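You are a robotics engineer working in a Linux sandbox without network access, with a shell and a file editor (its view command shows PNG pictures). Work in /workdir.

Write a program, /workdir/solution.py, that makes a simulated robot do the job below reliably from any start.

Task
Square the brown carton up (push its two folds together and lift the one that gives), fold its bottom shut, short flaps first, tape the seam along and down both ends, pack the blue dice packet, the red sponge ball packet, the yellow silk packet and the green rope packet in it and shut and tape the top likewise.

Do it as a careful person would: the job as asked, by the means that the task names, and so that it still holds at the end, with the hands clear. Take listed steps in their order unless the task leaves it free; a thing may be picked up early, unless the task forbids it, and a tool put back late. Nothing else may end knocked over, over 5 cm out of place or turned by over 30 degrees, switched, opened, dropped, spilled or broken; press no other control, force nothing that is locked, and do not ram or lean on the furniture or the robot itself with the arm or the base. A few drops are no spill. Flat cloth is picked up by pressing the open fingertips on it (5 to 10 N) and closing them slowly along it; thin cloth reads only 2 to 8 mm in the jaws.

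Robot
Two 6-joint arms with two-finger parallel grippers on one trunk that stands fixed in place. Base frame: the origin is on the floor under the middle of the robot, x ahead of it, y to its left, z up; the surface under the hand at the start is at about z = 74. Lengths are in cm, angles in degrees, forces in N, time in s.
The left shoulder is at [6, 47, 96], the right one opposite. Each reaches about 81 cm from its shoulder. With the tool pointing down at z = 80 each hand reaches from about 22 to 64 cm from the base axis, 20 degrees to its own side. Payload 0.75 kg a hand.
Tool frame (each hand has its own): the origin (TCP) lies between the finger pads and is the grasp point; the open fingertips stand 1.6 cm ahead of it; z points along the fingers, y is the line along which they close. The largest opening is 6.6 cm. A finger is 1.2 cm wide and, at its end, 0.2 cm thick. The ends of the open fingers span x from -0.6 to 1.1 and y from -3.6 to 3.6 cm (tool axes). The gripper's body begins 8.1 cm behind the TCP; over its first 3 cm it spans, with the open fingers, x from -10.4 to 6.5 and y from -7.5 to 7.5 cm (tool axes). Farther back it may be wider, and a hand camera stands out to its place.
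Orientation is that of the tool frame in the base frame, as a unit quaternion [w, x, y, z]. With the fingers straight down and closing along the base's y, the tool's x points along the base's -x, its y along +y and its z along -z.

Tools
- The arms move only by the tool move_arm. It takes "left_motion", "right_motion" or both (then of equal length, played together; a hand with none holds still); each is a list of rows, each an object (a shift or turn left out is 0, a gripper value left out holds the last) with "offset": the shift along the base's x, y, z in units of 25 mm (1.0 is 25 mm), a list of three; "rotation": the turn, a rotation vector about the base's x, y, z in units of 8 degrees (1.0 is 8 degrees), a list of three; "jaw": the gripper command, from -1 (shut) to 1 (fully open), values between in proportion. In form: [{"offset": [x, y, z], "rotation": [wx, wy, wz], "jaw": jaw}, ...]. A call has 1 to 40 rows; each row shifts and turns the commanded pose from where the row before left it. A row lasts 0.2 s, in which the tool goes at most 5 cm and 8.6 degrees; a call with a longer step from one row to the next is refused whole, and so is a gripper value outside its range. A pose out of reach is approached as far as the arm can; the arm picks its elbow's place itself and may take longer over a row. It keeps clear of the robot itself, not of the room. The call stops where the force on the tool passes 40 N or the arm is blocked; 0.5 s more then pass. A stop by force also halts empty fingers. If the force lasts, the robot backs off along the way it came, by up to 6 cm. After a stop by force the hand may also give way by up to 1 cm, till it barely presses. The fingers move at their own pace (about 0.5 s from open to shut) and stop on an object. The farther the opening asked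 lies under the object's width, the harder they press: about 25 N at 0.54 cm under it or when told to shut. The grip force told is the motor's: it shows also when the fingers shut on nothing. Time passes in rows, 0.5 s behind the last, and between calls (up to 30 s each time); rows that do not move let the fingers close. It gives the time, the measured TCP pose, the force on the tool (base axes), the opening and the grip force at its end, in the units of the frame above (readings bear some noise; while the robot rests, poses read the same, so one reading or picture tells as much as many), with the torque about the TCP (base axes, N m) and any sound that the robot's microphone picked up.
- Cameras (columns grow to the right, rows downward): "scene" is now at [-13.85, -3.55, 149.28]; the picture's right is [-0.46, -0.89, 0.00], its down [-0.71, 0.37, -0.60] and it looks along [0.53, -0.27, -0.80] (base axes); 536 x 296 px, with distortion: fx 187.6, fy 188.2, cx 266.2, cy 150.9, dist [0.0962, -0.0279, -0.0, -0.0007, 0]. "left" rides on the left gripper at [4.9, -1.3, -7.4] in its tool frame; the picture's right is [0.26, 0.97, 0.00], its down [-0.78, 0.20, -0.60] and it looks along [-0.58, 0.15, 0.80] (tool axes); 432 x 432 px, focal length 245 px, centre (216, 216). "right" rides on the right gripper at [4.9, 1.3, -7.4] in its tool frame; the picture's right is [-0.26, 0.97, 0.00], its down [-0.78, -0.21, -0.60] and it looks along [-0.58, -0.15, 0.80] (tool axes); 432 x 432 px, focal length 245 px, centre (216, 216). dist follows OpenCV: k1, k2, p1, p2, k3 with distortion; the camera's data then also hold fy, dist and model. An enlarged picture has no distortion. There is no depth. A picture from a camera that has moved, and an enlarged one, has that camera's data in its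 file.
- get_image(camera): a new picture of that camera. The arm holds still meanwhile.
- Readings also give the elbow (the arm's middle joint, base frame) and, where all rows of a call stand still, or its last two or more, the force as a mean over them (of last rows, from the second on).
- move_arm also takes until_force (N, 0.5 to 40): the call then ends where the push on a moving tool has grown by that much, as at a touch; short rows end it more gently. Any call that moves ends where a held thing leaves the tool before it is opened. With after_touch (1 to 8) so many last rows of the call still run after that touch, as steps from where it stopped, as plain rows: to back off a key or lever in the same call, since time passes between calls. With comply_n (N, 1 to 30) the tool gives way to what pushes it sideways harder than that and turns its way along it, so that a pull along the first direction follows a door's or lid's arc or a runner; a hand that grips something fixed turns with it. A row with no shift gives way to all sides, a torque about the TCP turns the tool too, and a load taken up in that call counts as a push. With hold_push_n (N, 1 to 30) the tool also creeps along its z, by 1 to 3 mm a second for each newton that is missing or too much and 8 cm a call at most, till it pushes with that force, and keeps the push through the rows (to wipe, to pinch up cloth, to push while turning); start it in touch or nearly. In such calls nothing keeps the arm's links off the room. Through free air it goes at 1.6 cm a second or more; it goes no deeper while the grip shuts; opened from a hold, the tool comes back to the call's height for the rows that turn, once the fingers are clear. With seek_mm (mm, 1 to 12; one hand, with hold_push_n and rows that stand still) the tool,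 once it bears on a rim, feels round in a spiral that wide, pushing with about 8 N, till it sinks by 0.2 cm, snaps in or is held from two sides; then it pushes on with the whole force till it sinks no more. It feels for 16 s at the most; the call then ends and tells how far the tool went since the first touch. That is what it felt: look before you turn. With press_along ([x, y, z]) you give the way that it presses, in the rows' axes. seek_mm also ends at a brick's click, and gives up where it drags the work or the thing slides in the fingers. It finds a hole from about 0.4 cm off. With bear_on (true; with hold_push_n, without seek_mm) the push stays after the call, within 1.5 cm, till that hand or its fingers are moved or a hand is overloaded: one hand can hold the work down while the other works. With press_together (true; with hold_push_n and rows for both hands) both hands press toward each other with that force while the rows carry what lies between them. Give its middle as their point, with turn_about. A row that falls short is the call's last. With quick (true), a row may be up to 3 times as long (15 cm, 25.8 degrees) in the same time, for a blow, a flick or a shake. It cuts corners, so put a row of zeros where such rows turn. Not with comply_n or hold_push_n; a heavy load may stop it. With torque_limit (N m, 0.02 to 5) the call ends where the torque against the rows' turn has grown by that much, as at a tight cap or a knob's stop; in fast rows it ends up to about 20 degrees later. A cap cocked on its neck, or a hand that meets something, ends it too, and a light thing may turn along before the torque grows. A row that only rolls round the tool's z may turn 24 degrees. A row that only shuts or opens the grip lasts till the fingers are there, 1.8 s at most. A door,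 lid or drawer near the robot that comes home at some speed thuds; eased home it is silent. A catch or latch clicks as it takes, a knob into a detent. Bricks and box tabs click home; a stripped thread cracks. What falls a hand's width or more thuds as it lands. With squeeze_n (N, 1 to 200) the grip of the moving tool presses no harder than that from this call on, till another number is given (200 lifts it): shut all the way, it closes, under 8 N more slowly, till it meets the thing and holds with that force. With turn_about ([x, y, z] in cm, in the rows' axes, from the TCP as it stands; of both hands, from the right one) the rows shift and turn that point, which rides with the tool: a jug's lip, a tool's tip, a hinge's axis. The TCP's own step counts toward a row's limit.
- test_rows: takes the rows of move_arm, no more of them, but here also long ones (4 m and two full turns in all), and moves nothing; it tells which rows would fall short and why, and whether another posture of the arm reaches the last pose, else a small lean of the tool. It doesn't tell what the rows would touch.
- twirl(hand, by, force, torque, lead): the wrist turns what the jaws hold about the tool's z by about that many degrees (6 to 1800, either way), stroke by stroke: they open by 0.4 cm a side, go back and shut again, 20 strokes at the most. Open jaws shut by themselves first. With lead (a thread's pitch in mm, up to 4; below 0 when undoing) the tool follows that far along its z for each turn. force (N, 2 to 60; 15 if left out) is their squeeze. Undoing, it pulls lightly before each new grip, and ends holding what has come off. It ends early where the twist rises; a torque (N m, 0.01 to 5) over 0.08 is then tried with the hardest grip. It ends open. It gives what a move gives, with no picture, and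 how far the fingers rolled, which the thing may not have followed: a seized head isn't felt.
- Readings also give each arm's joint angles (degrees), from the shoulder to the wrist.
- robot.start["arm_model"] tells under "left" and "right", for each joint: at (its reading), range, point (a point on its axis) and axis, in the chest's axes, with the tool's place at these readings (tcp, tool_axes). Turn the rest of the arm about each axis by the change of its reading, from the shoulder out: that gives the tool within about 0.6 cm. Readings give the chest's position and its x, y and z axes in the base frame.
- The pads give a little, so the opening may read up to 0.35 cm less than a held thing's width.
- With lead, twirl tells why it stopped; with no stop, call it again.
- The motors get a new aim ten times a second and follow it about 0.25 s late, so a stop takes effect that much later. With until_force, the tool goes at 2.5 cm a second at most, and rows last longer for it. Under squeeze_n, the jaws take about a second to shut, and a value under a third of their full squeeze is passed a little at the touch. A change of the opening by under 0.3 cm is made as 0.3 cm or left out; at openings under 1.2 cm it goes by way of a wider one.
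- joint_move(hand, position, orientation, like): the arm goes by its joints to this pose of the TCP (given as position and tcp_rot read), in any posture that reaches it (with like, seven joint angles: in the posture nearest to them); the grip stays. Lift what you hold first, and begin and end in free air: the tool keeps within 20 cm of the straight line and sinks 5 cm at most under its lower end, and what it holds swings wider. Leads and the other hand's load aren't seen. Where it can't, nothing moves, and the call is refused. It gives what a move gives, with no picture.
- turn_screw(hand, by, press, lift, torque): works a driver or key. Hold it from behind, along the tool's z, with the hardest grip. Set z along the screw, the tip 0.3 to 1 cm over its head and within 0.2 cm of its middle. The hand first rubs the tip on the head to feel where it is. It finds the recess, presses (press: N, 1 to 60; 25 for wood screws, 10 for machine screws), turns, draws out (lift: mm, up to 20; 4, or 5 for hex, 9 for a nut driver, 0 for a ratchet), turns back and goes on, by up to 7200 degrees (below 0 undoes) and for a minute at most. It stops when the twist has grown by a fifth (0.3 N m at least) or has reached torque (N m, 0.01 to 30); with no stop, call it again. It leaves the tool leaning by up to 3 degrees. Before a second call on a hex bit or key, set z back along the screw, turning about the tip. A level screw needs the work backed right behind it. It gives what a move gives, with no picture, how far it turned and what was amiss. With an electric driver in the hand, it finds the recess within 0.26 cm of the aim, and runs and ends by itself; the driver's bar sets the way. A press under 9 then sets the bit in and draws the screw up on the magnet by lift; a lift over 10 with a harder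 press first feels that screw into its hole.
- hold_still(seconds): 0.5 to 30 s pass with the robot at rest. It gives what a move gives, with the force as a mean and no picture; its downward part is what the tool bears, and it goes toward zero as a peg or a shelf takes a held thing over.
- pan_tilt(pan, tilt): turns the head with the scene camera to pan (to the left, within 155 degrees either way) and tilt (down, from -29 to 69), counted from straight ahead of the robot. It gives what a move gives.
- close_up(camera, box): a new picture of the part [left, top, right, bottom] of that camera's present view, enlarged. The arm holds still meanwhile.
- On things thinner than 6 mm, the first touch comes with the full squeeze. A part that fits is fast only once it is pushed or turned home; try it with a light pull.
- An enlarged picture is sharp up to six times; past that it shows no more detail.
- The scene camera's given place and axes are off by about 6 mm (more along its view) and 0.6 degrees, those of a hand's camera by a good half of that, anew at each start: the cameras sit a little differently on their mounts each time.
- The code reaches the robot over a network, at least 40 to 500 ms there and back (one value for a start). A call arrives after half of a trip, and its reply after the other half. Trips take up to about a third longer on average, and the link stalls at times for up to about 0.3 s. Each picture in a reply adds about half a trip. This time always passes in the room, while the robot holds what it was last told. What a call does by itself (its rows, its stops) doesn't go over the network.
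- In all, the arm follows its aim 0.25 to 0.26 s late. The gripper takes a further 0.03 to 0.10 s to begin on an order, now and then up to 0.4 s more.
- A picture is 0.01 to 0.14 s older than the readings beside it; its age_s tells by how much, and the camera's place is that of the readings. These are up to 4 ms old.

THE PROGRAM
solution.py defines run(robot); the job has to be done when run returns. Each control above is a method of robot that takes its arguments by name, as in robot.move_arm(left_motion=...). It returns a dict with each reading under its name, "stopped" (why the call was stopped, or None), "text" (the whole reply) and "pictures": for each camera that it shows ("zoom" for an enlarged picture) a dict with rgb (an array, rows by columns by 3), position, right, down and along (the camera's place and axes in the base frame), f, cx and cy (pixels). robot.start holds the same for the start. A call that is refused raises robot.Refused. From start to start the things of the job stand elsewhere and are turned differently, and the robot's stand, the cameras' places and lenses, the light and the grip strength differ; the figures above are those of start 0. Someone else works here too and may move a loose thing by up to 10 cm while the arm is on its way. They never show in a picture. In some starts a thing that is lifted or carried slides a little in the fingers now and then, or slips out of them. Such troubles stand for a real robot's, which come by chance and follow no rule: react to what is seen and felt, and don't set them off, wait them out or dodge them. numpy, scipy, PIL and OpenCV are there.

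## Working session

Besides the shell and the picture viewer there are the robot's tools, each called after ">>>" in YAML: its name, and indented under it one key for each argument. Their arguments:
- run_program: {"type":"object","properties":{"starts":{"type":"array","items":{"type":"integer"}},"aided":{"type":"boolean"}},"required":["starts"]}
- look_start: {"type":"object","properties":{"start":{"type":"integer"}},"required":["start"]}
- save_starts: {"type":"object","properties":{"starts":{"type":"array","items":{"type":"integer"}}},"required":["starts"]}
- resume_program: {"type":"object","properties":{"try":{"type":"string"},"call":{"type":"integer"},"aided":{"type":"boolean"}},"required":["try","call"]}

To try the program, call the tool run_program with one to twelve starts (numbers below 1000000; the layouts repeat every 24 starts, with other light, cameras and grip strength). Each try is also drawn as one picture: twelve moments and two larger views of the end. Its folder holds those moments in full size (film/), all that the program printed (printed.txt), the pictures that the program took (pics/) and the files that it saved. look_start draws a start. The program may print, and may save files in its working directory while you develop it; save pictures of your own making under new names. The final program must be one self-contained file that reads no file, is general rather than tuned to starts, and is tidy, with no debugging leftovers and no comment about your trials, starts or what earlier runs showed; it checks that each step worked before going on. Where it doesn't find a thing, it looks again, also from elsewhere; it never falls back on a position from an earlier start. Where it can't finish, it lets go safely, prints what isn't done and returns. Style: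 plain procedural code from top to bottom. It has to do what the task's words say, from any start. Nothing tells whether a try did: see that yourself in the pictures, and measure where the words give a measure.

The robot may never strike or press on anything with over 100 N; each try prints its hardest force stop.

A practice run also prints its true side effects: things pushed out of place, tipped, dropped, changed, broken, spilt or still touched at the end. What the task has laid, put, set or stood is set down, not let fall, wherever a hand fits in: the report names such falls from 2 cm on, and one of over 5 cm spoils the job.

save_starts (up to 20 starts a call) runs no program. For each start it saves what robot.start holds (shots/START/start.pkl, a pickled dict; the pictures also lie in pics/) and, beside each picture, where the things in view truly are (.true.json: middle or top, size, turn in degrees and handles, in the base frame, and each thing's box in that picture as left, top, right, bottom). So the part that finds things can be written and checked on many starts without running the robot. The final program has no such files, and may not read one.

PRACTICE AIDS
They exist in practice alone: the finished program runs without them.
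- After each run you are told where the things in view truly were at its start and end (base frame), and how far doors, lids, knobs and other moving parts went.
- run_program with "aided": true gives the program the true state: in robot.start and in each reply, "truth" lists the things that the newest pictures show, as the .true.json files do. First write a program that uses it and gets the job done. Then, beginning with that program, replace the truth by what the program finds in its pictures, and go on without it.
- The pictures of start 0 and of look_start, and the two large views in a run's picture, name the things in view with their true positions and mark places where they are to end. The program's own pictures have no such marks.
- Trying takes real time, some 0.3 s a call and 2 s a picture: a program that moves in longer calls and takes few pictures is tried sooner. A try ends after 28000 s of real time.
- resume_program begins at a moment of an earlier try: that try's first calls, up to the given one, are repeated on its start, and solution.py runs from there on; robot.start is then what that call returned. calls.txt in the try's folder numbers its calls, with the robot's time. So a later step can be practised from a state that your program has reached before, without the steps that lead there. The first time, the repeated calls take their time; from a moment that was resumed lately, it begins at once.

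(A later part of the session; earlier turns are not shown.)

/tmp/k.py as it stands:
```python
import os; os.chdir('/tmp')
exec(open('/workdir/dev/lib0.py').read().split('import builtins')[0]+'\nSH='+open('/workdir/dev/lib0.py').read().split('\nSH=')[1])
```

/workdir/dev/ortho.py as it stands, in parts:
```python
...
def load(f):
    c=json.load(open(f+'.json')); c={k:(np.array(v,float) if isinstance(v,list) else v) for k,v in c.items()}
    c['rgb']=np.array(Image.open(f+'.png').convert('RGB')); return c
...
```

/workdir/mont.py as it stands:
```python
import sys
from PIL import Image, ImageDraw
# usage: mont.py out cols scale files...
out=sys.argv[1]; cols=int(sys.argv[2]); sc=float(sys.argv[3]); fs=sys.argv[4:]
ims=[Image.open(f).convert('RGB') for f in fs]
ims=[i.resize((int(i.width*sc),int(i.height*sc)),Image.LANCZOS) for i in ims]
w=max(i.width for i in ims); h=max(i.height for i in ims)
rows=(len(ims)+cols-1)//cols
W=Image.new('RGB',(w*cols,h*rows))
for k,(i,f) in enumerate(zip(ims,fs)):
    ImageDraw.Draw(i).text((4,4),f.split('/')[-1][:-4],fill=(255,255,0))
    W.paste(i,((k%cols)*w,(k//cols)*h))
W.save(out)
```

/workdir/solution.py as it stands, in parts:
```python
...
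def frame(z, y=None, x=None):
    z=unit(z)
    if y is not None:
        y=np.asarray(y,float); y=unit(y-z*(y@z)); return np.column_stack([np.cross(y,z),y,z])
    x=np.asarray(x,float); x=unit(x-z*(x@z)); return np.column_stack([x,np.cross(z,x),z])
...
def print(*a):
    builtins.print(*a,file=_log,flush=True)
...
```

```bash
cd /workdir; cat dev/s1.py dev/s3.py dev/e14.py; cat dev/steps.py
```

```text
def square(C,u,slide=8,dbg=True):
    w=np.cross(Z,u); FL=C-11*u; FR=C+26*u
    def look(t=''):
        if dbg: zoom(C+Z*7+u*7,21); ang()
    def RL(t): return ylean(u,t,-w)
    ol=V(0,0.2*np.sign(RL(32)[:,1]@u),1.6)
    RR=tilted(-u,0)
    pl=tipat(FL-1.0*u+Z*.4,RL(32),ol); pr=tipat(FR+1.3*u+Z*.3,RR,face(0))
    move(left=(pl+Z*9,RL(32),-1),right=(pr+Z*9,RR,1),tag=None)
    head(C+7*u)
    move(left=(pl+Z*1.5,RL(32)),right=(pr+Z*1.0,RR),tag=None)
    touch('left',pl-Z*1.5,12); touch('right',pr-Z*1.5,20)
    pl=pose('left')[0]; pr=pose('right')[0]
    move(left=(pl+u*2.2-Z*.2,RL(32)),right=(pr-u*3.6,RR),step=.5)
    L=pose('left')[0]+pose('left')[1]@ol; Rt=pose('right')[0]+pose('right')[1]@face(0)
    print('span',np.linalg.norm(L-Rt))
    L0=pl+RL(32)@ol+u*2.2-Z*.2; R0=pr+RR@face(0)-u*3.6
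    def both(a,s,ease,down,tr,tl=32,h=0,**kw):
        R=tilted(-u,tr)
        tipR=R0+u*(15*cosd(a)-15+s+ease)+Z*(15*sind(a)-.5-down)
        tipL=L0+u*(s+h/np.tan(np.radians(a)))+Z*h
        return move(left=(tipat(tipL,RL(tl),ol),RL(tl)),right=(tipat(tipR,R,face(0)),R),tag=str(a),**kw)
    both(13,0,0,0,0,step=.4,still=6); look()
    both(28,0,0,0,0,step=.5); look()
    both(45,.3*slide,.5,.5,-3,step=.7); 
    both(60,.65*slide,.8,1.2,-8,step=.7); look()
    both(76,slide,1.0,2.2,-15,34,step=.7); look()
    both(78,slide,1.0,2.5,-18,45,3,step=.7,turn=3); look()
    both(85,slide,1.0,2.8,-20,58,6,step=.7,turn=3); look()
    both(100,slide,1.0,2.8,-20,58,6,step=.7,turn=3); look()
    ck('held')
    shift(left=-u*7+Z*3,step=1); shift(left=-u*8+Z*10,tag=None); look()
    def arc(a,ease,down,tr=-20,**kw):
        R=tilted(-u,tr); tipR=R0+u*(15*cosd(a)-15+slide+ease)+Z*(15*sind(a)-.5-down)
        return move(right=(tipat(tipR,R,face(0)),R),tag=str(a),step=.8,**kw)
    for a,e,d in ((112,1.3,2.5),(124,1.6,2.0),(136,2,1.6),(147,2,1.4)): arc(a,e,d); look()
    for a,e,d in ((130,3.5,.5),(110,4,.3),(90,5,0)): arc(a,e,d)
    look()
    shift(right=u*4+Z*8,tag=None); wait(5); look()
    ck('square')
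def run(robot):
    init(robot)
    c=S['T']['brown carton']; C=V(*c['centre']); C[2]=74
    square(C,rot(Z,c['yaw'])[:,0])
def standup(M,u,goal,reach=12.45,dbg=True,a0=22,side=1):
    """M: middle of the wall band of the lying tube; the near end goes up"""
    w=np.cross(Z,u)
    def look(t=''):
        if dbg: zoom(M+Z*6,25); ang()
    def RT(a): return frame(w*cosd(a)-Z*sind(a),x=side*u)
    g=-w*(reach-1.6)+Z*7.65
    R=RT(a0)
    print('ik',ik('right',M+g,R),ik('right',goal+Z*23+w*7.65,RT(90)))
    move(right=(M+g+Z*18-w*3,RT(60),1),tag=None)
    move(right=(M+g-w*5.5+Z*3,R),tag='pre')
    settle(right=(M+g-w*4+Z*1.5,R)); head(M); look()
    shift(right=w*4-Z*1.5,step=1); look()
    jaw('right',-1,5); look()
    corners=[(a,b) for a in(-reach,12.45) for b in(-7.85,7.85)]
    way=[]
    for k,a in enumerate(np.linspace(10,90,9)):
        B=rot(-u,a)
        low=max(-(B@(w*c[0]+Z*c[1]))[2] for c in corners)
        c=M+(goal-M)*(a/90); c[2]=74+low+(0.6 if a<90 else 0.2)
        way.append((c+B@g,RT(max(a,a0))))
    move(right=way[:3],step=1.5,turn=5); look()
    move(right=way[3:6],step=1.5,turn=5); look()
    move(right=way[6:],step=1.5,turn=5,still=2); look()
    jaw('right',0.3,3); shift(right=Z*10,tag=None); look()
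def run(robot):
    resume(robot,20,'square')
    c=S['T']['brown carton']; u=rot(Z,c['yaw'])[:,0]; M=V(*c['centre'][:2],81.85)
    standup(M,u,V(40,-15,0))
    tr('carton')
    ck('stood')
def run(robot):
    resume(robot,25,'stood')
    M=V(40,-14.4,91.6); head(M); u=rot(Z,-98)[:,0]; w=np.cross(Z,u)
    def look(t=''):
        zoom(M,20); ang()
    def at(s,a,r,off=.3):
        n=-s*u; R=tilted(n,np.interp(a,(0,60,135),(40,36,28) if s<0 else (30,28,12)))
        return (tipat(M+s*u*11.1+r*(Z*cosd(a)+n*sind(a))+off*(-n*cosd(a)+Z*sind(a)),R,under(0) if a>50 else face(0)),R,-1)
    travel(left=at(-1,0,13,3),right=at(1,0,13,3)); move(left=at(-1,0,5.5,2),right=at(1,0,5.5,2),tag=None)
    settle(left=at(-1,0,5.5,1.5)[:2],right=at(1,0,5.5,1.5)[:2]); look()
    A=[0,8,16,26,37,48,60,72,84,96,108,120,130,138,138]
    track2({h:[at(s,a,np.interp(a,(0,60,135),(5.5,5.3,4.6))) for a in A] for h,s in (('left',-1),('right',1))},tag='w',each=lambda k: look() if k%2==0 else None,step=.7,turn=3)
    wait(3); look()
    shift(left=Z*6,right=Z*6,step=1.5,tag=None); shift(left=Z*6-u*8,right=Z*8+u*5,tag=None); wait(2); look()
    ck('short')
def look(P=None,half=20):
    zoom(S['M'] if P is None else P,half); ang()
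def turnbox(goal,yaw):
    M,u,w=boxpose()
    R=tilted(u,0); g=M-w*7.6+Z*6.2
    travel(right=(g+Z*7,R,0.2),left=(V(30,15,108),tilted(az(-55),30))); settle(right=(g+Z*4,R)); shift(right=-Z*4,step=1,tag=None); move(right=(None,None,-1),still=4,tag=None)
    a=yaw-np.degrees(np.arctan2(u[1],u[0]))
    way=[(M+(goal-M)*k+rot(Z,a*k)@(g-M)+Z*(1.2 if k<1 else 0),rot(Z,a*k)@R) for k in np.linspace(0,1,8)]
    move(right=way,step=1.5,still=2,tag=None); move(right=(None,None,0),still=3,tag=None); shift(right=Z*7,tag=None); look()
def tuck(gap=1.2):
    for s in (1,-1):
        M,u,w=boxpose(); R=tilted(w,10); H=M+s*u*10.6
        travel(right=(tipat(H+Z*9,R),R,1)); settle(right=(tipat(H+Z*3,R),R))
        shift(right=-Z*6.6,step=.8,tag=None)
        move(right=(None,None,gap/3.3-1),still=6,tag=None)
        move(right=(None,None,.6),still=2,tag=None); shift(right=Z*12,step=1.5,tag=None); look()
def longflaps():
    M,u,w=boxpose(); print(M)
    def at(s,x,z):
        R=tilted(az(-75),48) if s>0 else tilted(w,45)
        return (tipat(M+Z*(.2+z)+s*w*(7.6-x),R),R,-1)
    print([ik('left',*at(1,x,z)[:2])[1] for x,z in ((0,5),(5,0))])
    travel(left=at(1,-4,11),right=at(-1,-4,12)); move(left=at(1,-2.5,5),right=at(-1,-2.5,5),tag=None)
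    settle(left=at(1,-2,5)[:2],right=at(-1,-2,5)[:2]); look()
    P=[(-1,5),(0,5),(.8,5),(1.6,5),(2.4,4.9),(3.1,4.5),(3.7,3.8),(4.2,3),(4.6,2),(4.8,1),(4.8,.2),(4.8,-.3)]
    track2({h:[at(s,*p) for p in P] for h,s in (('left',1),('right',-1))},cap=6,gain=.6,tag='w',each=lambda k: look() if k%2 else None,step=.7,turn=3)
    wait(3); look()
    shift(left=Z*4+w*4,right=Z*4-w*4,step=1.5,tag=None); shift(left=Z*5+V(-4,6,0),right=Z*8-w*6,tag=None); wait(2); look()
def takegun(tilt=5,gxp=-5.2,deep=0.7):
    g=S['T']['red tape gun']; G=V(*g['centre']); RG=rot(Z,g['yaw']); gx=RG[:,0]
    Hd=G+RG@V(gxp,-1.8,0)
    for extra in range(0,20,2):
        R=tilted(rot(Z,extra)@gx,tilt,180); q=ik('right',Hd,R)[0]
        if 90<q[5]<171: break
    print('extra',extra,q); S['gsign']=-1
    P=Hd-Z*deep
    travel(right=(P+Z*14,R,.6),n=10); head(G+Z*5)
    settle(right=(P+Z*5,R)); shift(right=-Z*5,step=1)
    jaw('right',-1,6); print('grip',S['r']['right_finger_force']); zoom(Hd,14); gunin()
    S['gunhome']=(P,R)
    shift(right=Z*8,step=1,still=3); zoom(Hd+Z*5,16); gunin()
    shift(right=Z*14,step=2,still=3); zoom(Hd+Z*15,16); gunin()

def shutlong(s0=-3):
    M,u,w=boxpose(); print(M)
    def at(s,x,z):
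        R=tilted(az(-78),52) if s>0 else tilted(w,48)
        return (tipat(M+u*s0+Z*(.2+z)+s*w*(7.6-x),R),R,-1)
    travel(left=at(1,-4,11),right=at(-1,-4,12)); move(left=at(1,-2.5,5),right=at(-1,-2.5,5),tag=None)
    settle(left=at(1,-2,5)[:2],right=at(-1,-2,5)[:2])
    P=[(-1,5),(0,5),(.8,5),(1.6,5),(2.4,4.9),(3.1,4.5),(3.7,3.8),(4.2,3),(4.5,2),(4.5,1),(4.5,.2),(4.5,-.3)]
    track2({h:[at(s,*p) for p in P] for h,s in (('left',1),('right',-1))},cap=6,gain=.6,step=.7,turn=3)
    wait(1); look(); M,u,w=boxpose()
    shift(left=Z*4+w*1.5,step=1,tag=None); shift(left=Z*4,tag=None); settle(left=at(1,7.2,7)[:2]); look()
    track2({'left':[at(1,*p) for p in ((7.2,5),(7.4,4),(7.9,3),(8.3,2),(8.6,1),(8.7,.3))]},cap=5,gain=.6,tag='h',step=.6)
    shift(left=-Z*2,step=.4,still=2); look()
    shift(right=Z*4-w*1,step=1,tag=None); shift(right=Z*6-w*8,tag=None); look()
def carrygun(t,goal):
    R0=S['cmd']['right'][1]; P=V(38,-46,102)
    Rv=tilted(az(np.degrees(np.arctan2(R0[1,2],R0[0,2]))),0,180)
    move(right=(P,Rv),step=2,turn=5,tag=None)
    q=joints('right')[5]
    move(right=[(P,Rv@rot(Z,-a)) for a in np.linspace(0,q+90,8)],turn=8,tag=None); head(V(42,-35,95)); gunin()
    travel(right=gp(goal,5,t),step=2,turn=5,tag='v'); zoom(V(48,-32,100),22); gunin()
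def roll(way,t,each=None,gain=.6,cap=3):
    """way: (roller centre, lean, push, mask)"""
    for k,(c,th,push,mask) in enumerate(way):
        p,R=gp(c,th,t)
        r=move(right=(p+push+S['bias'],R),step=.5,turn=2.5,tag=None)
        q,Q=pose('right'); e=(p+push-q)*mask
        print(f"[{S['n']}] th{th:.0f} err{q-p} rot{rotvec(Q@R.T)} b{S['bias']} F{force('right')} g{r['right_finger_gap']} d{ik('right',q,Q)[1]:.0f}",(r['stopped'] or '')[:40],'REACH' if 'out of reach' in r['text'] else '')
        S['bias']=np.clip(S['bias']+gain*e,-cap,cap)
        if each: each(k)
def rel():
    M,u,w=boxpose(); c=gunpose()[0]-M; p,R=pose('right'); e=p+R@S['gun'][0]-M
    print('     rel u,w,z',V(c@u,c@w,c[2]),'est',V(e@u,e@w,e[2]))
def ease(h):
    move(**{h:pose(h)},step=1,tag=None)
def shutlong2(s0=1,s1=-4.5,a=-62,tilt=50):
    M,u,w=boxpose(); print(M)
    def at(s,x,z):
        R=tilted(az(-78),52) if s>0 else tilted(w,48)
        return (tipat(M+u*s0+Z*(.2+z)+s*w*(7.6-x),R),R,-1)
    travel(left=at(1,-4,11),right=at(-1,-4,12)); move(left=at(1,-2.5,5),right=at(-1,-2.5,5),tag=None)
    settle(left=at(1,-2,5)[:2],right=at(-1,-2,5)[:2])
    P=[(-1,5),(0,5),(.8,5),(1.6,5),(2.4,4.9),(3.1,4.5),(3.7,3.8),(4.2,3),(4.5,2),(4.5,1),(4.5,.2),(4.5,-.3)]
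    track2({h:[at(s,*p) for p in P] for h,s in (('left',1),('right',-1))},cap=6,gain=.6,step=.7,turn=3)
    wait(1); look(); M,u,w=boxpose()
    shift(left=Z*4+w*1.5,step=1,tag=None); shift(left=Z*4,tag=None)
    R=tilted(az(a),tilt)
    def hold(z): return (tipat(M+u*s1+Z*(.2+z),R,under(0)),R,1)
    print('ikL',ik('left',*hold(0)[:2]))
    travel(left=hold(8)); settle(left=hold(6.5)[:2]); look()
    track2({'left':[hold(z) for z in (5,4,3,2,1,.3)]},cap=5,gain=.6,tag='h',step=.6)
    shift(left=-Z*2,step=.4,still=2); look()
    shift(right=Z*4-w*1,step=1,tag=None); shift(right=Z*6-w*8,tag=None); look()
def gunback():
    P,R=S['gunhome']; W=V(38,-46,104)
    Rv=tilted(az(np.degrees(np.arctan2(R[1,2],R[0,2]))),0,180)
    q=ik('right',W,Rv)[0][5]
    travel(right=(W,Rv@rot(Z,-(q+90))),step=2,turn=5,n=8)
    move(right=[(W,Rv@rot(Z,-a)) for a in np.linspace(q+90,0,8)],turn=8,tag='w'); head(P+Z*8); zoom(P+V(8,0,10),22); gunin()
    gx=unit(R[:,0]*V(1,1,0))
    way=[(P+gx*20*(1-cosd(b))+Z*(20*sind(b)+.5),R) for b in (55,45,36,27,18,9)]
    move(right=way[0],step=2,tag=None); move(right=way[1:4],step=1); zoom(P+V(8,0,5),20)
    move(right=way[4:]+[(P,R)],step=1,still=2); zoom(P+V(8,0,5),20)
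    jaw('right',.7,3); ease('right'); shift(right=Z*14,step=2); zoom(P+V(8,0,5),20); tr('gun')
def flip(push=6):
    M,u,w=boxpose(); B=M*V(1,1,0)+Z*84.8
    def at(s,roll,tilt,dz,out=0,B=B):
        R=tilted(-s*w,tilt,roll*s); return (tipat(B+Z*dz+s*w*(7.85+out),R),R,1)
    HS=(('left',1),('right',-1))
    travel(**{h:at(s,180,55,16,5) for h,s in HS},n=10)
    move(**{h:at(s,180,66,0,3) for h,s in HS},step=2,tag='pre'); settle(**{h:at(s,180,66,0,1.5)[:2] for h,s in HS}); look(B,26)
    shift(left=-w*2,right=w*2,step=.5,still=2); look(B,26)
    def rel(way):
        return {h:[(S['cmd'][h][0]+at(s,*p)[0]-at(s,*way[0])[0],at(s,*p)[1]@at(s,*way[0])[1].T@S['cmd'][h][1]) for p in way[1:]] for h,s in HS}
    kw=dict(hold_push_n=push,press_together=True)
    move(**rel([(180,66,0),(180,66,0)]),still=6,**kw); look(B,26)
    move(**rel([(180,66,0),(180,78,5),(180,90,9)]),step=1,turn=4,**kw); look(B+Z*5,26)
    move(**rel([(180,90,9),(225,90,9),(270,90,9)]),turn=7,**kw); look(B+Z*5,26)
    move(**rel([(270,90,9),(315,90,9),(360,90,7)]),turn=7,**kw); look(B+Z*5,26)
    move(**rel([(0,90,7),(0,80,2),(0,74,-2)]),step=1,turn=4,**kw); look(B,26)
    move(**rel([(0,74,-2),(0,74,-4)]),step=.5,still=2,**kw); look(B,26)
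    shift(left=w*5,right=-w*5,step=.7); shift(left=w*3+Z*16,right=-w*3+Z*16,step=2); look(B,26)
def boxpose():
    T=S['T']; a=V(*T['brown carton']['centre']); b=V(*T['brown carton back wall']['centre'])
    y=T['brown carton']['yaw']; y=(y+135)%180-135; u=az(y)
    return (a+b)/2+Z*5.05,u,np.cross(Z,u)
def flare(top=58):
    M,u,w=boxpose(); print(M,u)
    def at(s,a,k,up=0):
        R=tilted(az(-80),40) if s>0 else tilted(w,42)
        E=M+Z*.1+s*w*(7.65+7.4*sind(a))+Z*(7.4*cosd(a)+up)
        return (tipat(E,R,under(k)),R,-1)
    HS=(('left',1),('right',-1))
    travel(**{h:at(s,-5,3,4) for h,s in HS}); settle(**{h:at(s,-8,3,.6)[:2] for h,s in HS}); look(M,20)
    track2({h:[at(s,a,3) for a in np.linspace(0,top,8)] for h,s in HS},gain=.6,tag='f',each=lambda k: look(M,20) if k%3==1 else None,step=.7)
    for h,s in HS: ease(h)
    shift(left=Z*7,right=Z*7,step=1.5,tag=None); shift(left=Z*5+w*12,right=Z*8-w*8,tag=None); look(M,20)
def dragbox(goal,yaw):
    M,u,w=boxpose()
    R=tilted(w,0); g=M-u*11.2+Z*5.9
    travel(right=(g+Z*7,R,0.2)); settle(right=(g+Z*4,R)); shift(right=-Z*4,step=1,tag=None); move(right=(None,None,-1),still=4,tag=None)
    a=yaw-np.degrees(np.arctan2(u[1],u[0]))
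    way=[(M+(goal-M)*k+rot(Z,a*k)@(g-M)+Z*(.8 if k<1 else 0),rot(Z,a*k)@R) for k in np.linspace(0,1,8)]
    move(right=way,step=1.5,still=2,tag=None); move(right=(None,None,0),still=3,tag=None); shift(right=Z*7,tag=None); look(goal)
PK={'blue dice packet':(-1,1),'red sponge ball packet':(1,-1),'yellow silk packet':(-1,-1),'green rope packet':(1,1)}
def fetch(name,spot,yaw):
    t=S['T'][name]; c=V(*t['centre']); L,W,H=t['size']
    a=(t['yaw']+135)%180-135; R=tilted(az(a),25); P=c+Z*(H/2-.4)
    travel(left=(P+Z*10,R,1)); settle(left=(P+Z*4,R)); shift(left=-Z*4,step=1,tag=None); jaw('left',-1,4)
    R2=tilted(az(yaw),25); Q=spot*V(1,1,0)+Z*(74+H-.3)
    shift(left=Z*9,step=2,tag=None); travel(left=(Q+Z*8,R2)); settle(left=(Q+Z*3,R2)); shift(left=-Z*3,step=.7,still=1); zoom(Q,12); tr(name)
    jaw('left',(W+1.5)/3.3-1,2); shift(left=Z*8,step=2,tag=None); travel(left=(V(36,24,95),tilted(az(-45),20))); zoom(Q,12); tr(name)
def put(name,lean=14):
    t=S['T'][name]; c=V(*t['centre']); L,W,H=t['size']; M,u,w=boxpose(); su,sw=PK[name]
    a=(t['yaw']+90)%180-90; R=tilted(az(a),0); P=c+Z*(H/2-.3)
    travel(right=(P+Z*20,R,1)); move(right=(P+Z*6,R),tag=None); settle(right=(P+Z*4,R)); shift(right=-Z*4,step=1,tag=None); jaw('right',-1,4)
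    shift(right=Z*20,step=2,tag=None)
    R2=rot(u,sw*lean)@tilted(-su*u,0); Q=M*V(1,1,0)+u*su*4.3+w*sw*3.1+Z*(74.75+H+.5)
    print('ik',ik('right',Q,R2))
    travel(right=(Q+Z*19,R2),n=8); settle(right=(Q+Z*9,R2)); zoom(M,20)
    shift(right=-Z*9,step=1,still=2); zoom(M,20); ang(); tr(name)
    jaw('right',(W+1.0)/3.3-1,2); shift(right=Z*19,step=1.5,tag=None); pic('right'); ang(); tr('packet')
```

```bash
cd /workdir; for f in e19 e20 e21 e22 e23 e24 e25 e26; do echo "#### $f"; cat dev/$f.py; done; cat last.sh; cat dev/lay.py; cat dev/ortho.py; ls /tmp/*.py; cat /tmp/c1.py
```

```text
#### e19
def run(robot):
    resume(robot,38,'held')
    M,u,w=boxpose(); t=-u
    shift(left=Z*1.5+w*1,step=.4,tag=None); shift(left=w*3,step=.4); shift(left=-Z*1.5,step=.4); look(M+Z*3)
    M,u,w=boxpose(); t=-u; S['M']=M; ck('held')
    def lk(P,h=13): zoom(P,h); ang(); c=gunpose()[0]-M; print('     rel u,w,z',V(c@u,c@w,c[2]),'tool',pose('right')[1].T@(gunpose()[0]-pose('right')[0]))
    F=M+u*11
    move(right=gp(F+u*4+Z*3-w*6,-5,t),step=2,tag=None); settle(right=gp(F+u*3.5-Z*5,-5,t)); zoom(F,13); gunin()
    settle(right=gp(F+u*2.0-Z*5,-5,t))
    shift(right=t*2.5,step=.3,still=3); lk(F)
    shift(right=Z*5,step=.4); lk(F)
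    shift(right=t*1.5,step=.3); lk(F)
    shift(right=t*1.5-Z*.5,step=.3); lk(F)
    shift(right=t*2,step=.3); lk(F)
    shift(right=t*2,step=.3); lk(F)
    ck('top')
    shift(left=w*3+Z*2,step=.5); shift(left=w*8+Z*6,step=1); lk(F)
    shift(right=t*3,step=.3); lk(F)
    R=tilted(az(-90),35); travel(left=(F+u*6+w*12+Z*2,R,1)); pic('left')
#### e20
def run(robot):
    resume(robot,35,'tucked'); head(S['M'])
    shutlong2(); ck('held')
    M,u,w=boxpose(); t=-u
    takegun(gxp=-5.6); carrygun(t,M+u*17-w*14-Z*3); head(M+Z*3); gunin(); ck('gun')
#### e21
def run(robot):
    resume(robot,46,'gun')
    M,u,w=boxpose(); t=-u; F=M+u*11; S['M']=M
    def lk(k=0): zoom(F-u*3,13); ang(); rel()
    A=V(1,1,1); H=V(1,1,0)
    move(right=[gp(F+u*6-Z*3,3,t)],step=1.5,tag=None); settle(right=gp(F+u*3.5-Z*5,3,t)); zoom(F,13); gunin()
    S['bias']=S['cmd']['right'][0]-pose('right')[0]
    roll([(F+u*1.4-Z*5,3,u*x,A) for x in (1.0,0,-1,-2)],t); lk()
    roll([(F+u*1.4+Z*z,3,-u*2,A) for z in (-3.5,-2,-.5)],t); lk(); ck('wall')
    roll([(F+u*x+Z*z,th,-u*p,A) for x,z,th,p in ((1.4,.6,6,1.7),(1.0,1.3,9,1.5),(.4,1.8,12,1.0),(-.2,1.9,15,.5))],t,lk)
    roll([(F+Z*1.6+t*x,15,-Z*p,H) for x,p in ((.3,.8),(.6,1.2),(1.5,1.2),(2.5,1.2),(3.5,1.2),(4.5,1.2),(5.5,1.2))],t,lambda k: lk() if k%2==0 else None)
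    ck('top')
    shift(right=Z*4,step=.5); lk()
    shift(right=Z*2-w*10,step=1); lk()
    ease('left'); shift(left=Z*6,step=.7,tag=None); shift(left=w*12+Z*3,step=1.5,tag=None); lk()
#### e22
def run(robot):
    resume(robot,42,'top')
    M,u,w=boxpose(); t=-u; F=M+u*11
    def lk(k=0): zoom(F-u*6,13); ang(); rel()
    A=V(1,1,1); H=V(1,1,0)
    print(robot.start['text']); print(list(robot.start))
    roll([(F+Z*1.6+t*x,25,-Z*2.2,H) for x in (5.5,6.5,7.5)],t); lk()
    shift(right=Z*3,step=.5); lk()
    shift(right=Z*3-w*3,step=.5); lk()
    shift(right=Z*2-w*10,step=1); lk()
    ease('left'); shift(left=Z*4,step=.7,tag=None); shift(left=w*12+Z*3,step=1.5,tag=None); lk()
    R=tilted(az(-120),30); travel(left=(F+u*7+w*11+Z*6,R,1)); pic('left')
#### e23
def run(robot):
    resume(robot,40,'gun')
    M,u,w=boxpose(); t=-u; F=M+u*11
    def lk(k=0): zoom(V(50,-25,98),20); c=gunpose()[0]; p,R=pose('right'); print(S['r']['time_s'],R.T@(c-p),S['r']['right_finger_gap'],S['r']['right_finger_force'])
    lk()
    for k in range(4): wait(1); lk()
    wait(8); lk()
    for k in range(4): shift(right=u*.7,step=.5,tag=None); lk()
    for k in range(4): shift(right=w*3,step=1.5,tag=None); lk()
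#### e24
def run(robot):
    resume(robot,47,'top')
    M=S['M']; _,u,w=boxpose(); t=-u; F=M+u*11; N=M-u*11.3
    def lk(k=0): zoom(M-u*4,17); ang(); rel()
    A=V(1,1,1); H=V(1,1,0)
    ease('left'); shift(left=Z*4,step=.7,tag=None)
    R=tilted(az(-75),50)
    def hold(z): return (tipat(M+w*5.5+Z*(.2+z),R,under(0)),R,-1)
    move(left=hold(4),step=1.5,tag=None); settle(left=hold(2)[:2])
    track2({'left':[hold(z) for z in (1,.3)]},cap=5,gain=.6,step=.6)
    shift(left=-Z*1.5,step=.4,still=2); lk(); ck('aside')
    for k in range(4):
        r=shift(right=t*4,step=.7,hold_push_n=4,press_along=[0,0,-1]); lk()
    print(r['text'])
    S['bias']=S['cmd']['right'][0]-pose('right')[0]; S['bias'][2]=.6
    ck('near')
    roll([(N+t*x+Z*z,th,u*p-Z*q,m) for x,z,th,p,q,m in ((0,1.5,22,0,1.2,H),(.7,1.2,30,0,1.2,H),(1.4,.7,38,0,1.0,H),(1.8,0,46,0,.5,A),(1.4,-.4,52,.8,0,A),(1.4,-.6,56,1.6,0,A),(1.4,-1.3,58,1.8,0,A))],t,lambda k: lk() if k%2 else None)
    roll([(N+t*1.4+Z*z,58,u*1.8,A) for z in (-2,-3,-4,-5,-6)],t); lk()
    ck('down')
    shift(right=t*3,step=.7); lk(); shift(right=-w*8+Z*6,step=.7); lk(); shift(right=-w*8+Z*8,step=1); lk()
#### e25
def run(robot):
    resume(robot,51,'flipped')
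    flare(); ck('flared')
    dragbox(V(40,-20,84.25),0); head(V(40,-8,78)); ck('ready')
    for n in list(PK)[:2]:
        fetch(n,V(35,0,0),-25); put(n)
    ck('two')
#### e26
def grab(h,name,R):
    t=S['T'][name]; c=V(*t['centre']); P=c+Z*.3
    travel(**{h:(P+Z*10,R,1)}); settle(**{h:(P+Z*4,R)}); track2({h:[(P+Z*z,R) for z in (3,2,1,0,0)]},step=1); jaw(h,-1,4); shift(**{h:Z*12},tag=None); pic(h)
def tour(h,name,rs,out):
    s=1 if h=='left' else -1; k=0
    while k<45:
        P=V(rs.uniform(27,52),rs.uniform(-18,20) if s>0 else rs.uniform(-50,0),rs.uniform(88,102))
        R=tilted(az(rs.uniform(-110,-10) if s>0 else rs.uniform(-30,170)),rs.choice([0,0,20,35,50,60]),rs.choice([0,0,0,90,-90,180]))
        q,d=ik(h,P,R)
        if d>57 or d<27 or abs(q[5])>165 or q[4]<15 or q[4]>118 or abs(q[3])>130: continue
        k+=1
        try: travel(**{h:(P,R)},still=2)
        except S['robot'].Refused: continue
        for j in range(2):
            r=S['r']; t=S['T'][name]
            out.append(dict(h=h,cp=S['cmd'][h][0],cR=S['cmd'][h][1],q=joints(h),p=pose(h)[0],R=pose(h)[1],F=force(h),T=dict(t),g=r[h+'_finger_gap'],bad=bool(r['stopped']) or 'out of reach' in r['text'],ch=(r['chest position'],r['chest axes']) if 'chest position' in r else None))
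            if j==0: shift(**{h:rs.normal(size=3)*1.5},still=2,tag=None)
def run(robot):
    init(robot); rs=np.random.RandomState(1); out=[]
    print(list(robot.start))
    head(V(45,10,75))
    name=min((n for n in S['T'] if 'packet' in n),key=lambda n:np.hypot(*(V(*S['T'][n]['centre'][:2])-V(6,47))))
    travel(right=(V(35,-45,105),DOWN))
    a=(S['T'][name]['yaw']+135)%180-135
    grab('left',name,tilted(az(a),0)); tour('left',name,rs,out)
    C=V(*S['T']['brown carton']['centre']); Q=V(38,-9,77.5); R=tilted(az(-60),30)
    travel(left=(Q+Z*8,R)); settle(left=(Q+Z*3,R)); shift(left=-Z*3,step=1); jaw('left',1,3); shift(left=Z*12); travel(left=(V(35,30,105),DOWN)); head(Q); 
    a=(S['T'][name]['yaw']+90)%180-90
    grab('right',name,tilted(az(a),0)); tour('right',name,rs,out)
    pickle.dump((out,robot.start['arm_model']),open('cal.pkl','wb'))
#!/bin/bash
# usage: last.sh [cols] [scale] [glob] : prints the log of the newest try and tiles its pictures
d=${D:-$(ls -d /workdir/runs/* | tail -1)}
echo $d; [ -z "$NOLOG" ] && cat $d/log.txt | cut -c1-220; tail -n 12 $d/printed.txt
python3 /workdir/mont.py /workdir/view/a.png ${1:-3} ${2:-1} $(ls $d/pics/${3:-*}.png | grep -v '/000_' | grep -v scene)
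import json,glob,numpy as np
def truth(s):
    T={}
    for f in glob.glob(f'/workdir/shots/{s}/pics/*.true.json'):
        for t in json.load(open(f))['things']: T[t['name']]=t
    return T
def carton(T):
    if 'brown carton' in T:
        c=T['brown carton']; return np.array(c['centre'][:2]),c['yaw']
    t=T['brown carton back wall']; a=np.array(t['axis'][:2]); u=np.array([-a[1],a[0]]); 
    return np.array(t['centre'][:2])-15*u, np.degrees(np.arctan2(u[1],u[0]))
if __name__=='__main__':
  for s in range(24):
    T=truth(s)
    try: C,y=carton(T)
    except Exception as e: print(s,'none',list(T)); continue
    u=np.array([np.cos(np.radians(y)),np.sin(np.radians(y))]); FL=C-11*u; FR=C+26*u
    g=T.get('red tape gun',{}); tr=T.get('stock tray',{})
    pk=[t for n,t in T.items() if 'packet' in n]
    def corners(t):
        a=np.radians(t['yaw']); x=np.array([np.cos(a),np.sin(a)]); yy=np.array([-x[1],x[0]])
        return [np.array(t['centre'][:2])+i*x*t['size'][0]/2+j*yy*t['size'][1]/2 for i in(-1,1) for j in(-1,1)]
    dp=min((FL-c)@u for t in pk for c in corners(t)) if pk else -1
    print(s,'C',C.round(),round(y),'FL',FL.round(),'dL %.0f'%np.hypot(*(FL-[6,47])),'azL %.0f'%np.degrees(np.arctan2(*(FL-[6,47])[::-1])),'FR',FR.round(),'dR %.0f'%np.hypot(*(FR-[6,-47])),'pk %.0f'%dp,'gun',np.round(g.get('centre',[0,0])[:2]),g.get('yaw'),'tray',np.round(tr.get('centre',[0,0])[:2]),tr.get('yaw'))
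import json,sys,numpy as np,cv2
from PIL import Image
def load(f):
    c=json.load(open(f+'.json')); c={k:(np.array(v,float) if isinstance(v,list) else v) for k,v in c.items()}
    c['rgb']=np.array(Image.open(f+'.png').convert('RGB')); return c
def project(c,P):
    d=np.asarray(P,float)-c['position']; z=d@c['along']
    x=(d@c['right'])/z; y=(d@c['down'])/z
    if 'dist' in c:
        k1,k2,p1,p2,k3=c['dist']; r2=x*x+y*y; g=1+k1*r2+k2*r2*r2+k3*r2**3
        x,y=x*g+2*p1*x*y+p2*(r2+2*x*x), y*g+p1*(r2+2*y*y)+2*p2*x*y
    return np.stack([c['cx']+c['f']*x, c['cy']+c.get('fy',c['f'])*y],-1)
def ortho(c,O,ex,ey,xs,ys):
    X,Y=np.meshgrid(xs,ys); P=O+X[...,None]*ex+Y[...,None]*ey
    uv=project(c,P).astype(np.float32)
    return cv2.remap(c['rgb'],uv[...,0],uv[...,1],cv2.INTER_CUBIC)
/tmp/c1.py
/tmp/c2.py
/tmp/c3.py
/tmp/c4.py
/tmp/k.py
/tmp/k2.py
/tmp/t.py
exec(open('/tmp/k.py').read())
from scipy.optimize import least_squares
np.set_printoptions(precision=2,suppress=True)
def fk(h,q):
    q0,q1,q3,q4,q5,q6=q; A=rot(Z,q0); B=A@rot([0,1,0],q1); C=A@rot([0,1,0],q1+q3); D=C@rot(Z,q4); E=D@rot([0,1,0],q5); F=E@rot(Z,q6)
    s=SH[h]; e=s+B@V(5.96,0,30); w=e+C@V(0,0,30); p=w+E[:,2]*19.97
    return p,F,[Z,A[:,1],A[:,1],C[:,2],D[:,1],E[:,2]],[s,s,e,w,w,w]
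if __name__=='__main__':
  for st in (21,22):
    out,am=pickle.load(open(f'/workdir/runs/053_start{st}/cal.pkl','rb'))
    for h in ('left','right'):
        D=[d for d in out if d['h']==h and not d['bad']]
        c=np.array([d['T']['centre'] for d in D]); p=np.array([d['p'] for d in D]); R=np.array([d['R'] for d in D])
        print(st,h,len(D),'fk',np.abs([fk(h,d['q'])[0]-d['p'] for d in D]).max(0),max(np.linalg.norm(rotvec(fk(h,d['q'])[1]@d['R'].T)) for d in D))
        loc=np.einsum('nji,nj->ni',R,c-p); print(' in tool mean',loc.mean(0),'sd',loc.std(0))
        def res(x): return (p+R@x[:3]+x[3:6]-c).ravel()
        s=least_squares(res,np.zeros(6)); print(' const',s.x,'rms',s.fun.reshape(-1,3).std(0))
        def res(x): 
            o=[]
            for d in D:
                P,Q,_,_=fk(h,d['q']+x[3:9]); P0=fk(h,d['q'])[0]; o.append(d['p']-P0+P+Q@x[:3]-d['T']['centre'])
            return np.r_[np.ravel(o),x[3:9]*.02]
        s=least_squares(res,np.zeros(9)); print(' offs',s.x,'rms',s.fun[:-6].reshape(-1,3).std(0),np.abs(s.fun).max())
        def gt(d):
            P,Q,ax,pt=fk(h,d['q']); m=[(pt[1]*.5+pt[2]*.5,1.2),(pt[2]*.5+pt[3]*.5,.9),(pt[3]+Q[:,2]*9,1.0)]
            return np.array([sum(a@np.cross(c-o,-Z*mm*.098) for k,(c,mm) in enumerate(m) if k>=(0,0,1,2,2,2)[j]) for j,(a,o) in enumerate(zip(ax,pt))])
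        G=[gt(d) for d in D]
        def res(x): 
            o=[]
            for d,g in zip(D,G):
                P,Q,_,_=fk(h,d['q']+x[3:9]+x[9:15]*g+x[15:21]*np.tanh(g/.1)); P0=fk(h,d['q'])[0]; o.append(d['p']-P0+P+Q@x[:3]-d['T']['centre'])
            return np.r_[np.ravel(o),x[3:]*.02]
        s=least_squares(res,np.zeros(21)); print(' flex',s.x[:3],s.x[3:9],s.x[9:15],s.x[15:],'rms',s.fun[:-18].reshape(-1,3).std(0),np.abs(s.fun).max())
```

View /workdir/start0/pics/000_scene.png

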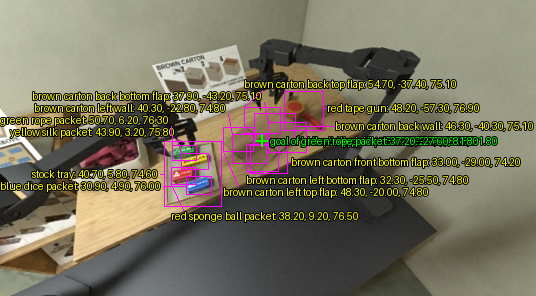

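```bash
mkdir -p /workdir/src && cd /workdir && cat > src/10_base.py <<'EOF'
import cv2
import numpy as np
from scipy import ndimage
from scipy.optimize import least_squares
from scipy.spatial.transform import Rotation

# Lengths are in cm and angles in degrees, in the base frame.
TABLE = 74.0
HANDS = ('left', 'right')
SIDE = {'left': 1, 'right': -1}
Z = np.array([0.0, 0.0, 1.0])
FLAT = np.array([1.0, 1.0, 0.0])

# What is known about this run: readings, aims, calibration and where things are.
S = {}


# ---------------------------------------------------------------- geometry

def vec(*a):
    return np.array(a, float)


def sind(a):
    return np.sin(np.radians(a))


def cosd(a):
    return np.cos(np.radians(a))


def norm(v):
    return float(np.linalg.norm(v))


def unit(v):
    return np.asarray(v, float) / norm(v)


def wrap(a, period=360, middle=0):
    return (a - middle + period / 2) % period - period / 2 + middle


def heading(a):
    return vec(cosd(a), sind(a), 0)


def bearing(v):
    return float(np.degrees(np.arctan2(v[1], v[0])))


def level(p, z):
    return vec(p[0], p[1], z)


def turned(v):
    """The matrix of a rotation vector."""
    return Rotation.from_rotvec(np.radians(v)).as_matrix()


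def rot(axis, a):
    return turned(unit(axis) * a)


def rotvec(R):
    return np.degrees(Rotation.from_matrix(R).as_rotvec())


def tilted(d, tilt, roll=0):
    """Tool axes with the fingers leaning from straight down toward the level direction d."""
    y = np.cross(Z, d)
    z = d * sind(tilt) - Z * cosd(tilt)
    return np.column_stack([np.cross(y, z), y, z]) @ rot(Z, roll)


def pointing(z, x):
    """Tool axes with the fingers along z and the tool's x as near to x as can be."""
    x = unit(x - z * (x @ z))
    return np.column_stack([x, np.cross(z, x), z])


def finger_back(s):
    """The point s cm up the finger's edge on the tool's -x side, in tool axes."""
    return vec(-0.55 - 0.326 * s, 0, 1.6 - 0.945 * s)


def finger_front(s):
    return finger_back(s) * vec(-1, 1, 1)


def tool_at(place, R, point=(0, 0, 1.6)):
    """The pose that puts a point of the tool, by default the fingertips, at a place."""
    return place - R @ np.asarray(point, float), R


# ---------------------------------------------------------------- the arms

def shoulder(h):
    return vec(6, 47 * SIDE[h], 96)


def forward(h, q):
    """The tool's pose at six joint angles."""
    y = vec(0, 1, 0)
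    upper = turned(Z * q[0]) @ turned(y * q[1])
    fore = upper @ turned(y * q[2])
    R = fore @ turned(Z * q[3]) @ turned(y * q[4]) @ turned(Z * q[5])
    return shoulder(h) + upper @ vec(5.96, 0, 30) + fore[:, 2] * 30 + R[:, 2] * 19.97, R


def stretch(h, p, R):
    """How far the wrist lies from the shoulder; the arm is straight at about 60."""
    return norm(p - R[:, 2] * 19.97 - shoulder(h))


def inverse(h, p, R):
    """The joint angles for a pose, with the wrist bent the way it is now."""
    w = p - R[:, 2] * 19.97 - shoulder(h)
    upper, fore, crook = np.hypot(5.96, 30), 30.0, np.arctan2(5.96, 30)
    d = min(norm(w), upper + fore - 1e-6)
    q0 = np.arctan2(w[1], w[0])
    q1 = np.arctan2(np.hypot(w[0], w[1]), w[2]) - crook
    q1 -= np.arccos((upper ** 2 + d * d - fore ** 2) / (2 * upper * d))
    q2 = np.arccos((d * d - upper ** 2 - fore ** 2) / (2 * upper * fore)) + crook
    M = Rotation.from_euler('ZY', [q0, q1 + q2]).as_matrix().T @ R
    q = np.degrees([q0, q1, q2, np.arctan2(M[1, 2], M[0, 2]),
                    np.arccos(np.clip(M[2, 2], -1, 1)), np.arctan2(M[2, 1], -M[2, 0])])
    if S['reply'][h + '_joint angles'][5] < 0:
        q[3:] = wrap(q[3] + 180), -q[4], wrap(q[5] + 180)
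    return q


def corrected(h, p, R, sign):
    """Takes a pose as read to the true one (sign 1) or back (sign -1)."""
    q = inverse(h, p, R)
    p0, R0 = forward(h, q)
    p1, R1 = forward(h, q + sign * S['offsets'][h])
    return p + p1 - p0, R1 @ R0.T @ R


def call(name, **args):
    reply = getattr(S['robot'], name)(**args)
    if 'left_position' in reply:
        S['reply'] = reply
    return reply


def reading(h):
    w, x, y, z = S['reply'][h + '_tcp_rot']
    return np.array(S['reply'][h + '_position'], float), Rotation.from_quat([x, y, z, w]).as_matrix()


def pose(h):
    return corrected(h, *reading(h), 1)


def aim(h):
    return corrected(h, *S['aim'][h], 1)


def gap(h):
    return S['reply'][h + '_finger_gap']


def move(left=None, right=None, step=3.0, turn=7.0, still=0, **options):
    """Runs each hand through its waypoints (place, axes[, opening]). False if it was stopped."""
    ways = {h: [w] if isinstance(w, tuple) else list(w) for h, w in zip(HANDS, (left, right)) if w}
    rows = {h: [] for h in ways}
    at = {h: S['aim'][h] for h in ways}
    for k in range(max(map(len, ways.values()))):
        points = {h: w[min(k, len(w) - 1)] for h, w in ways.items()}
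        to = {h: corrected(h, w[0], w[1], -1) for h, w in points.items()}
        legs = {h: (to[h][0] - at[h][0], rotvec(to[h][1] @ at[h][1].T)) for h in ways}
        n = int(np.ceil(max(max(norm(d) / step, norm(w) / turn, 0.5) for d, w in legs.values())))
        for h, (d, w) in legs.items():
            row = {'offset': (d / n / 2.5).tolist(), 'rotation': (w / n / 8).tolist()}
            if len(points[h]) > 2:
                row['jaw'] = float(np.clip(points[h][2] / 3.3 - 1, -1, 1))
            rows[h] += [row] * n
        at = to
    rows = {h: r + [{'offset': [0, 0, 0]}] * still for h, r in rows.items()}
    for first in range(0, len(rows[next(iter(rows))]), 40):
        reply = call('move_arm', **{h + '_motion': r[first:first + 40] for h, r in rows.items()}, **options)
        short = [h for h in ways if reply['stopped'] or h + ' hand out of reach' in reply['text']]
        if short:
            break
    for h in ways:
        S['aim'][h] = reading(h) if h in short else at[h]
    return not short


def shift(left=None, right=None, **options):
    shifts = {h: d for h, d in zip(HANDS, (left, right)) if d is not None}
    return move(**{h: (aim(h)[0] + d, aim(h)[1]) for h, d in shifts.items()}, **options)


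def jaws(h, opening, still=3, **options):
    return move(**{h: aim(h) + (opening,)}, still=still, **options)


def between(h, a, b, t):
    """The pose part of the way from a to b, with the wrist's roll kept inside its range."""
    p = a[0] + (b[0] - a[0]) * t
    axis = np.cross(a[1][:, 2], b[1][:, 2])
    angle = np.degrees(np.arctan2(norm(axis), a[1][:, 2] @ b[1][:, 2]))
    R = rot(axis, angle * t) @ a[1] if angle > 0.01 else a[1]
    roll = inverse(h, *a[:2])[5] * (1 - t) + inverse(h, *b[:2])[5] * t
    return p, R @ rot(Z, roll - inverse(h, p, R)[5])


def travel(left=None, right=None, step=4.0, turn=8.0, **options):
    """Like move, for long ways through free air."""
    ways = {}
    for h, way in zip(HANDS, (left, right)):
        if way:
            ways[h], a = [], aim(h)
            for b in [way] if isinstance(way, tuple) else way:
                ways[h] += [between(h, a, b, t) + b[2:] for t in np.linspace(0, 1, 7)[1:]]
                a = b
    return move(**ways, step=step, turn=turn, **options)


def parked(h):
    return vec(27, 50 * SIDE[h], 104), tilted(heading(0), 0), 6.6


def park(*hands):
    travel(**{h: parked(h) for h in hands})


# ---------------------------------------------------------------- the cameras

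def camera(picture, error):
    """A scene picture's camera with its error of place and turn taken out."""
    axes = np.column_stack([picture['right'], picture['down'], picture['along']])
    return dict(picture, place=picture['position'] + error[:3], axes=turned(error[3:]) @ axes)


def project(cam, points):
    d = (np.asarray(points, float) - cam['place']) @ cam['axes']
    xy = d[..., :2] / d[..., 2:]
    if 'dist' in cam:
        r2 = (xy ** 2).sum(-1, keepdims=True)
        xy = xy * (1 + cam['dist'][0] * r2 + cam['dist'][1] * r2 ** 2)
    return xy * vec(cam['f'], cam.get('fy', cam['f'])) + vec(cam['cx'], cam['cy'])


def look_at(place, half):
    """An enlarged scene picture that shows about half cm above and below a place."""
    cam = camera(S['scene'], S['lens'])
    rows, columns = cam['rgb'].shape[:2]
    r = half * cam['f'] / norm(place - cam['place']) * vec(columns / rows, 1)
    middle = np.clip(project(cam, place), r, vec(columns, rows) - r)
    box = [int(round(v)) for v in (*(middle - r), *(middle + r))]
    return camera(call('close_up', camera='scene', box=box)['pictures']['zoom'], S['lens'])


def begin(robot):
    S.update(robot=robot, reply=robot.start, lens=np.zeros(6), offsets={h: np.zeros(6) for h in HANDS})
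    S['aim'] = {h: reading(h) for h in HANDS}
    shift(*[Z * max(0, 102 - pose(h)[0][2]) for h in HANDS])
    park(*HANDS)
    call('pan_tilt', pan=-15, tilt=48)
    S['scene'] = call('get_image', camera='scene')['pictures']['scene']
EOF
cat > dev/hooks.py <<'EOF'


# ================================================================ DEV
import pickle, builtins, time, sys, glob, traceback
np.set_printoptions(precision=1, suppress=True, linewidth=200)
_log = open('log.txt', 'w')
D = {'n': 0, 'T': {}, 'pics': []}
def log(*a):
    builtins.print(f"[{D['n']}]", *a, file=_log, flush=True)
def _truth(r):
    for t in r.get('truth') or []: D['T'][t['name']] = t
def call(name, **args):
    r = getattr(S['robot'], name)(**args)
    D['n'] += 1
    if 'left_position' in r: S['reply'] = r
    _truth(r)
    if name in ('close_up', 'get_image'):
        f = sys._getframe(1); st = []
        while f and len(st) < 5: st.append(f.f_code.co_name); f = f.f_back
        pic = list(r['pictures'].values())[0]
        rec = dict(n=D['n'], by=st, tag=D.get('tag'), stage=D.get('stage'), cam=args['camera'], pic={k: v for k, v in pic.items()}, T={k: dict(v) for k, v in D['T'].items()},
                   seen=[t['name'] for t in r.get('truth') or []], reply={k: v for k, v in S['reply'].items() if k not in ('pictures', 'truth', 'arm_model')},
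                   S={k: v for k, v in S.items() if k not in ('robot', 'reply', 'scene', 'back', 'sights', 'heard')})
        pickle.dump(rec, open(f"p{D['n']:04d}.pkl", 'wb'))
    elif 'text' in r:
        extra = [l for l in r['text'].split('\n') if l and not l.startswith(('time_s', 'left_', 'right_', 'chest', 'head', 'left joints', 'right joints', 'stops so far', 'stopped in'))]
        ex = ' / '.join(extra)
        if r.get('stopped') and 'until_force' not in args: log('  STOP', str(r['stopped'])[:150], sys._getframe(2).f_code.co_name, sys._getframe(3).f_code.co_name)
        if ex and ('reach' in ex or 'heard' in ex or D.get('verbose')): log('  >>', ex[:160])
    return r
def show(tag='', hands=HANDS):
    r = S['reply']; s = f"{tag} t={r['time_s']}"
    for h in hands:
        p, R = pose(h); cp, cR = aim(h)
        s += f" | {h[0]} p{p} e{p-cp} a{norm(rotvec(R@cR.T)):.1f} F{vec(*r[h+'_wrist_force'])} g{gap(h)}"
    log(s)
def ck(name):
    pickle.dump(({k: v for k, v in S.items() if k not in ('robot', 'reply')}, {k: D[k] for k in ('n', 'T')}), open(f'ck_{name}.pkl', 'wb'))
    log(f'#### ck {name} t={S["reply"]["time_s"]}')
def resume(robot, run, name):
    s, d = pickle.load(open(glob.glob(f'/workdir/runs/{run:03d}_*/ck_{name}.pkl')[0], 'rb'))
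    S.update(s); D.update(d); S['robot'] = robot; S['reply'] = robot.start; _truth(robot.start)
def ang():
    o = [''.join(w[0] for w in n.split()[2:]) + f"={t['now']:.0f}" for n, t in sorted(D['T'].items()) if 'now' in t]
    c = D['T'].get('brown carton')
    log('     A', ' '.join(o), *([c['centre'], c['yaw'], c['tilt']] if c else []))
def tr(*names):
    for n, t in D['T'].items():
        if any(k in n for k in names): log('     T', n.replace('brown carton', 'bc'), t.get('centre', t.get('top')), *[f'{k}={t[k]}' for k in ('yaw', 'tilt', 'now') if k in t])
EOF
cat > dev/f1.py <<'EOF'
POSTURES = {'left': [(36,20,90,-90,20,0),(42,20,90,-60,55,90),(48,20,90,-120,55,180),(48,20,86,-120,20,0),(30,20,90,-90,40,-90),(30,-10,90,-120,55,-90),(30,-10,90,-90,55,0),(42,-10,90,-90,55,0)],
 'right': [(30,-45,90,150,20,180),(42,-45,90,60,55,135),(30,-45,90,90,20,0),(30,-15,90,150,20,45),(30,-5,90,90,55,90),(30,-5,86,90,40,0),(48,-15,86,120,20,0),(48,-5,90,90,55,-45)]}
def run(robot):
    _truth(robot.start); begin(robot)
    D['tag']='over'
    look_at(vec(45,-15,74),34); look_at(vec(45,12,74),17); look_at(vec(45,-20,74),17); look_at(vec(48,-48,74),17)
    for h in HANDS:
        for x,y,z,a,t,r in POSTURES[h]:
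            p,R=vec(x,y,z),tilted(heading(a),t,r)
            D['tag']=h
            travel(**{h:(p+Z*4,R,6.6)}); shift(**{h:-Z*4},still=2); show('',[h]); log(inverse(h,p,R))
            p,R=pose(h); look_at(p+R[:,2]*1,10)
        shift(**{h:Z*8}); park(h)
EOF
cat > mk.sh <<'EOF'
#!/bin/bash
cd /workdir; cat src/*.py dev/hooks.py "$@" > solution.py; python3 -m py_compile solution.py && echo built
EOF
chmod +x mk.sh; ./mk.sh dev/f1.py
```

```text
built
```

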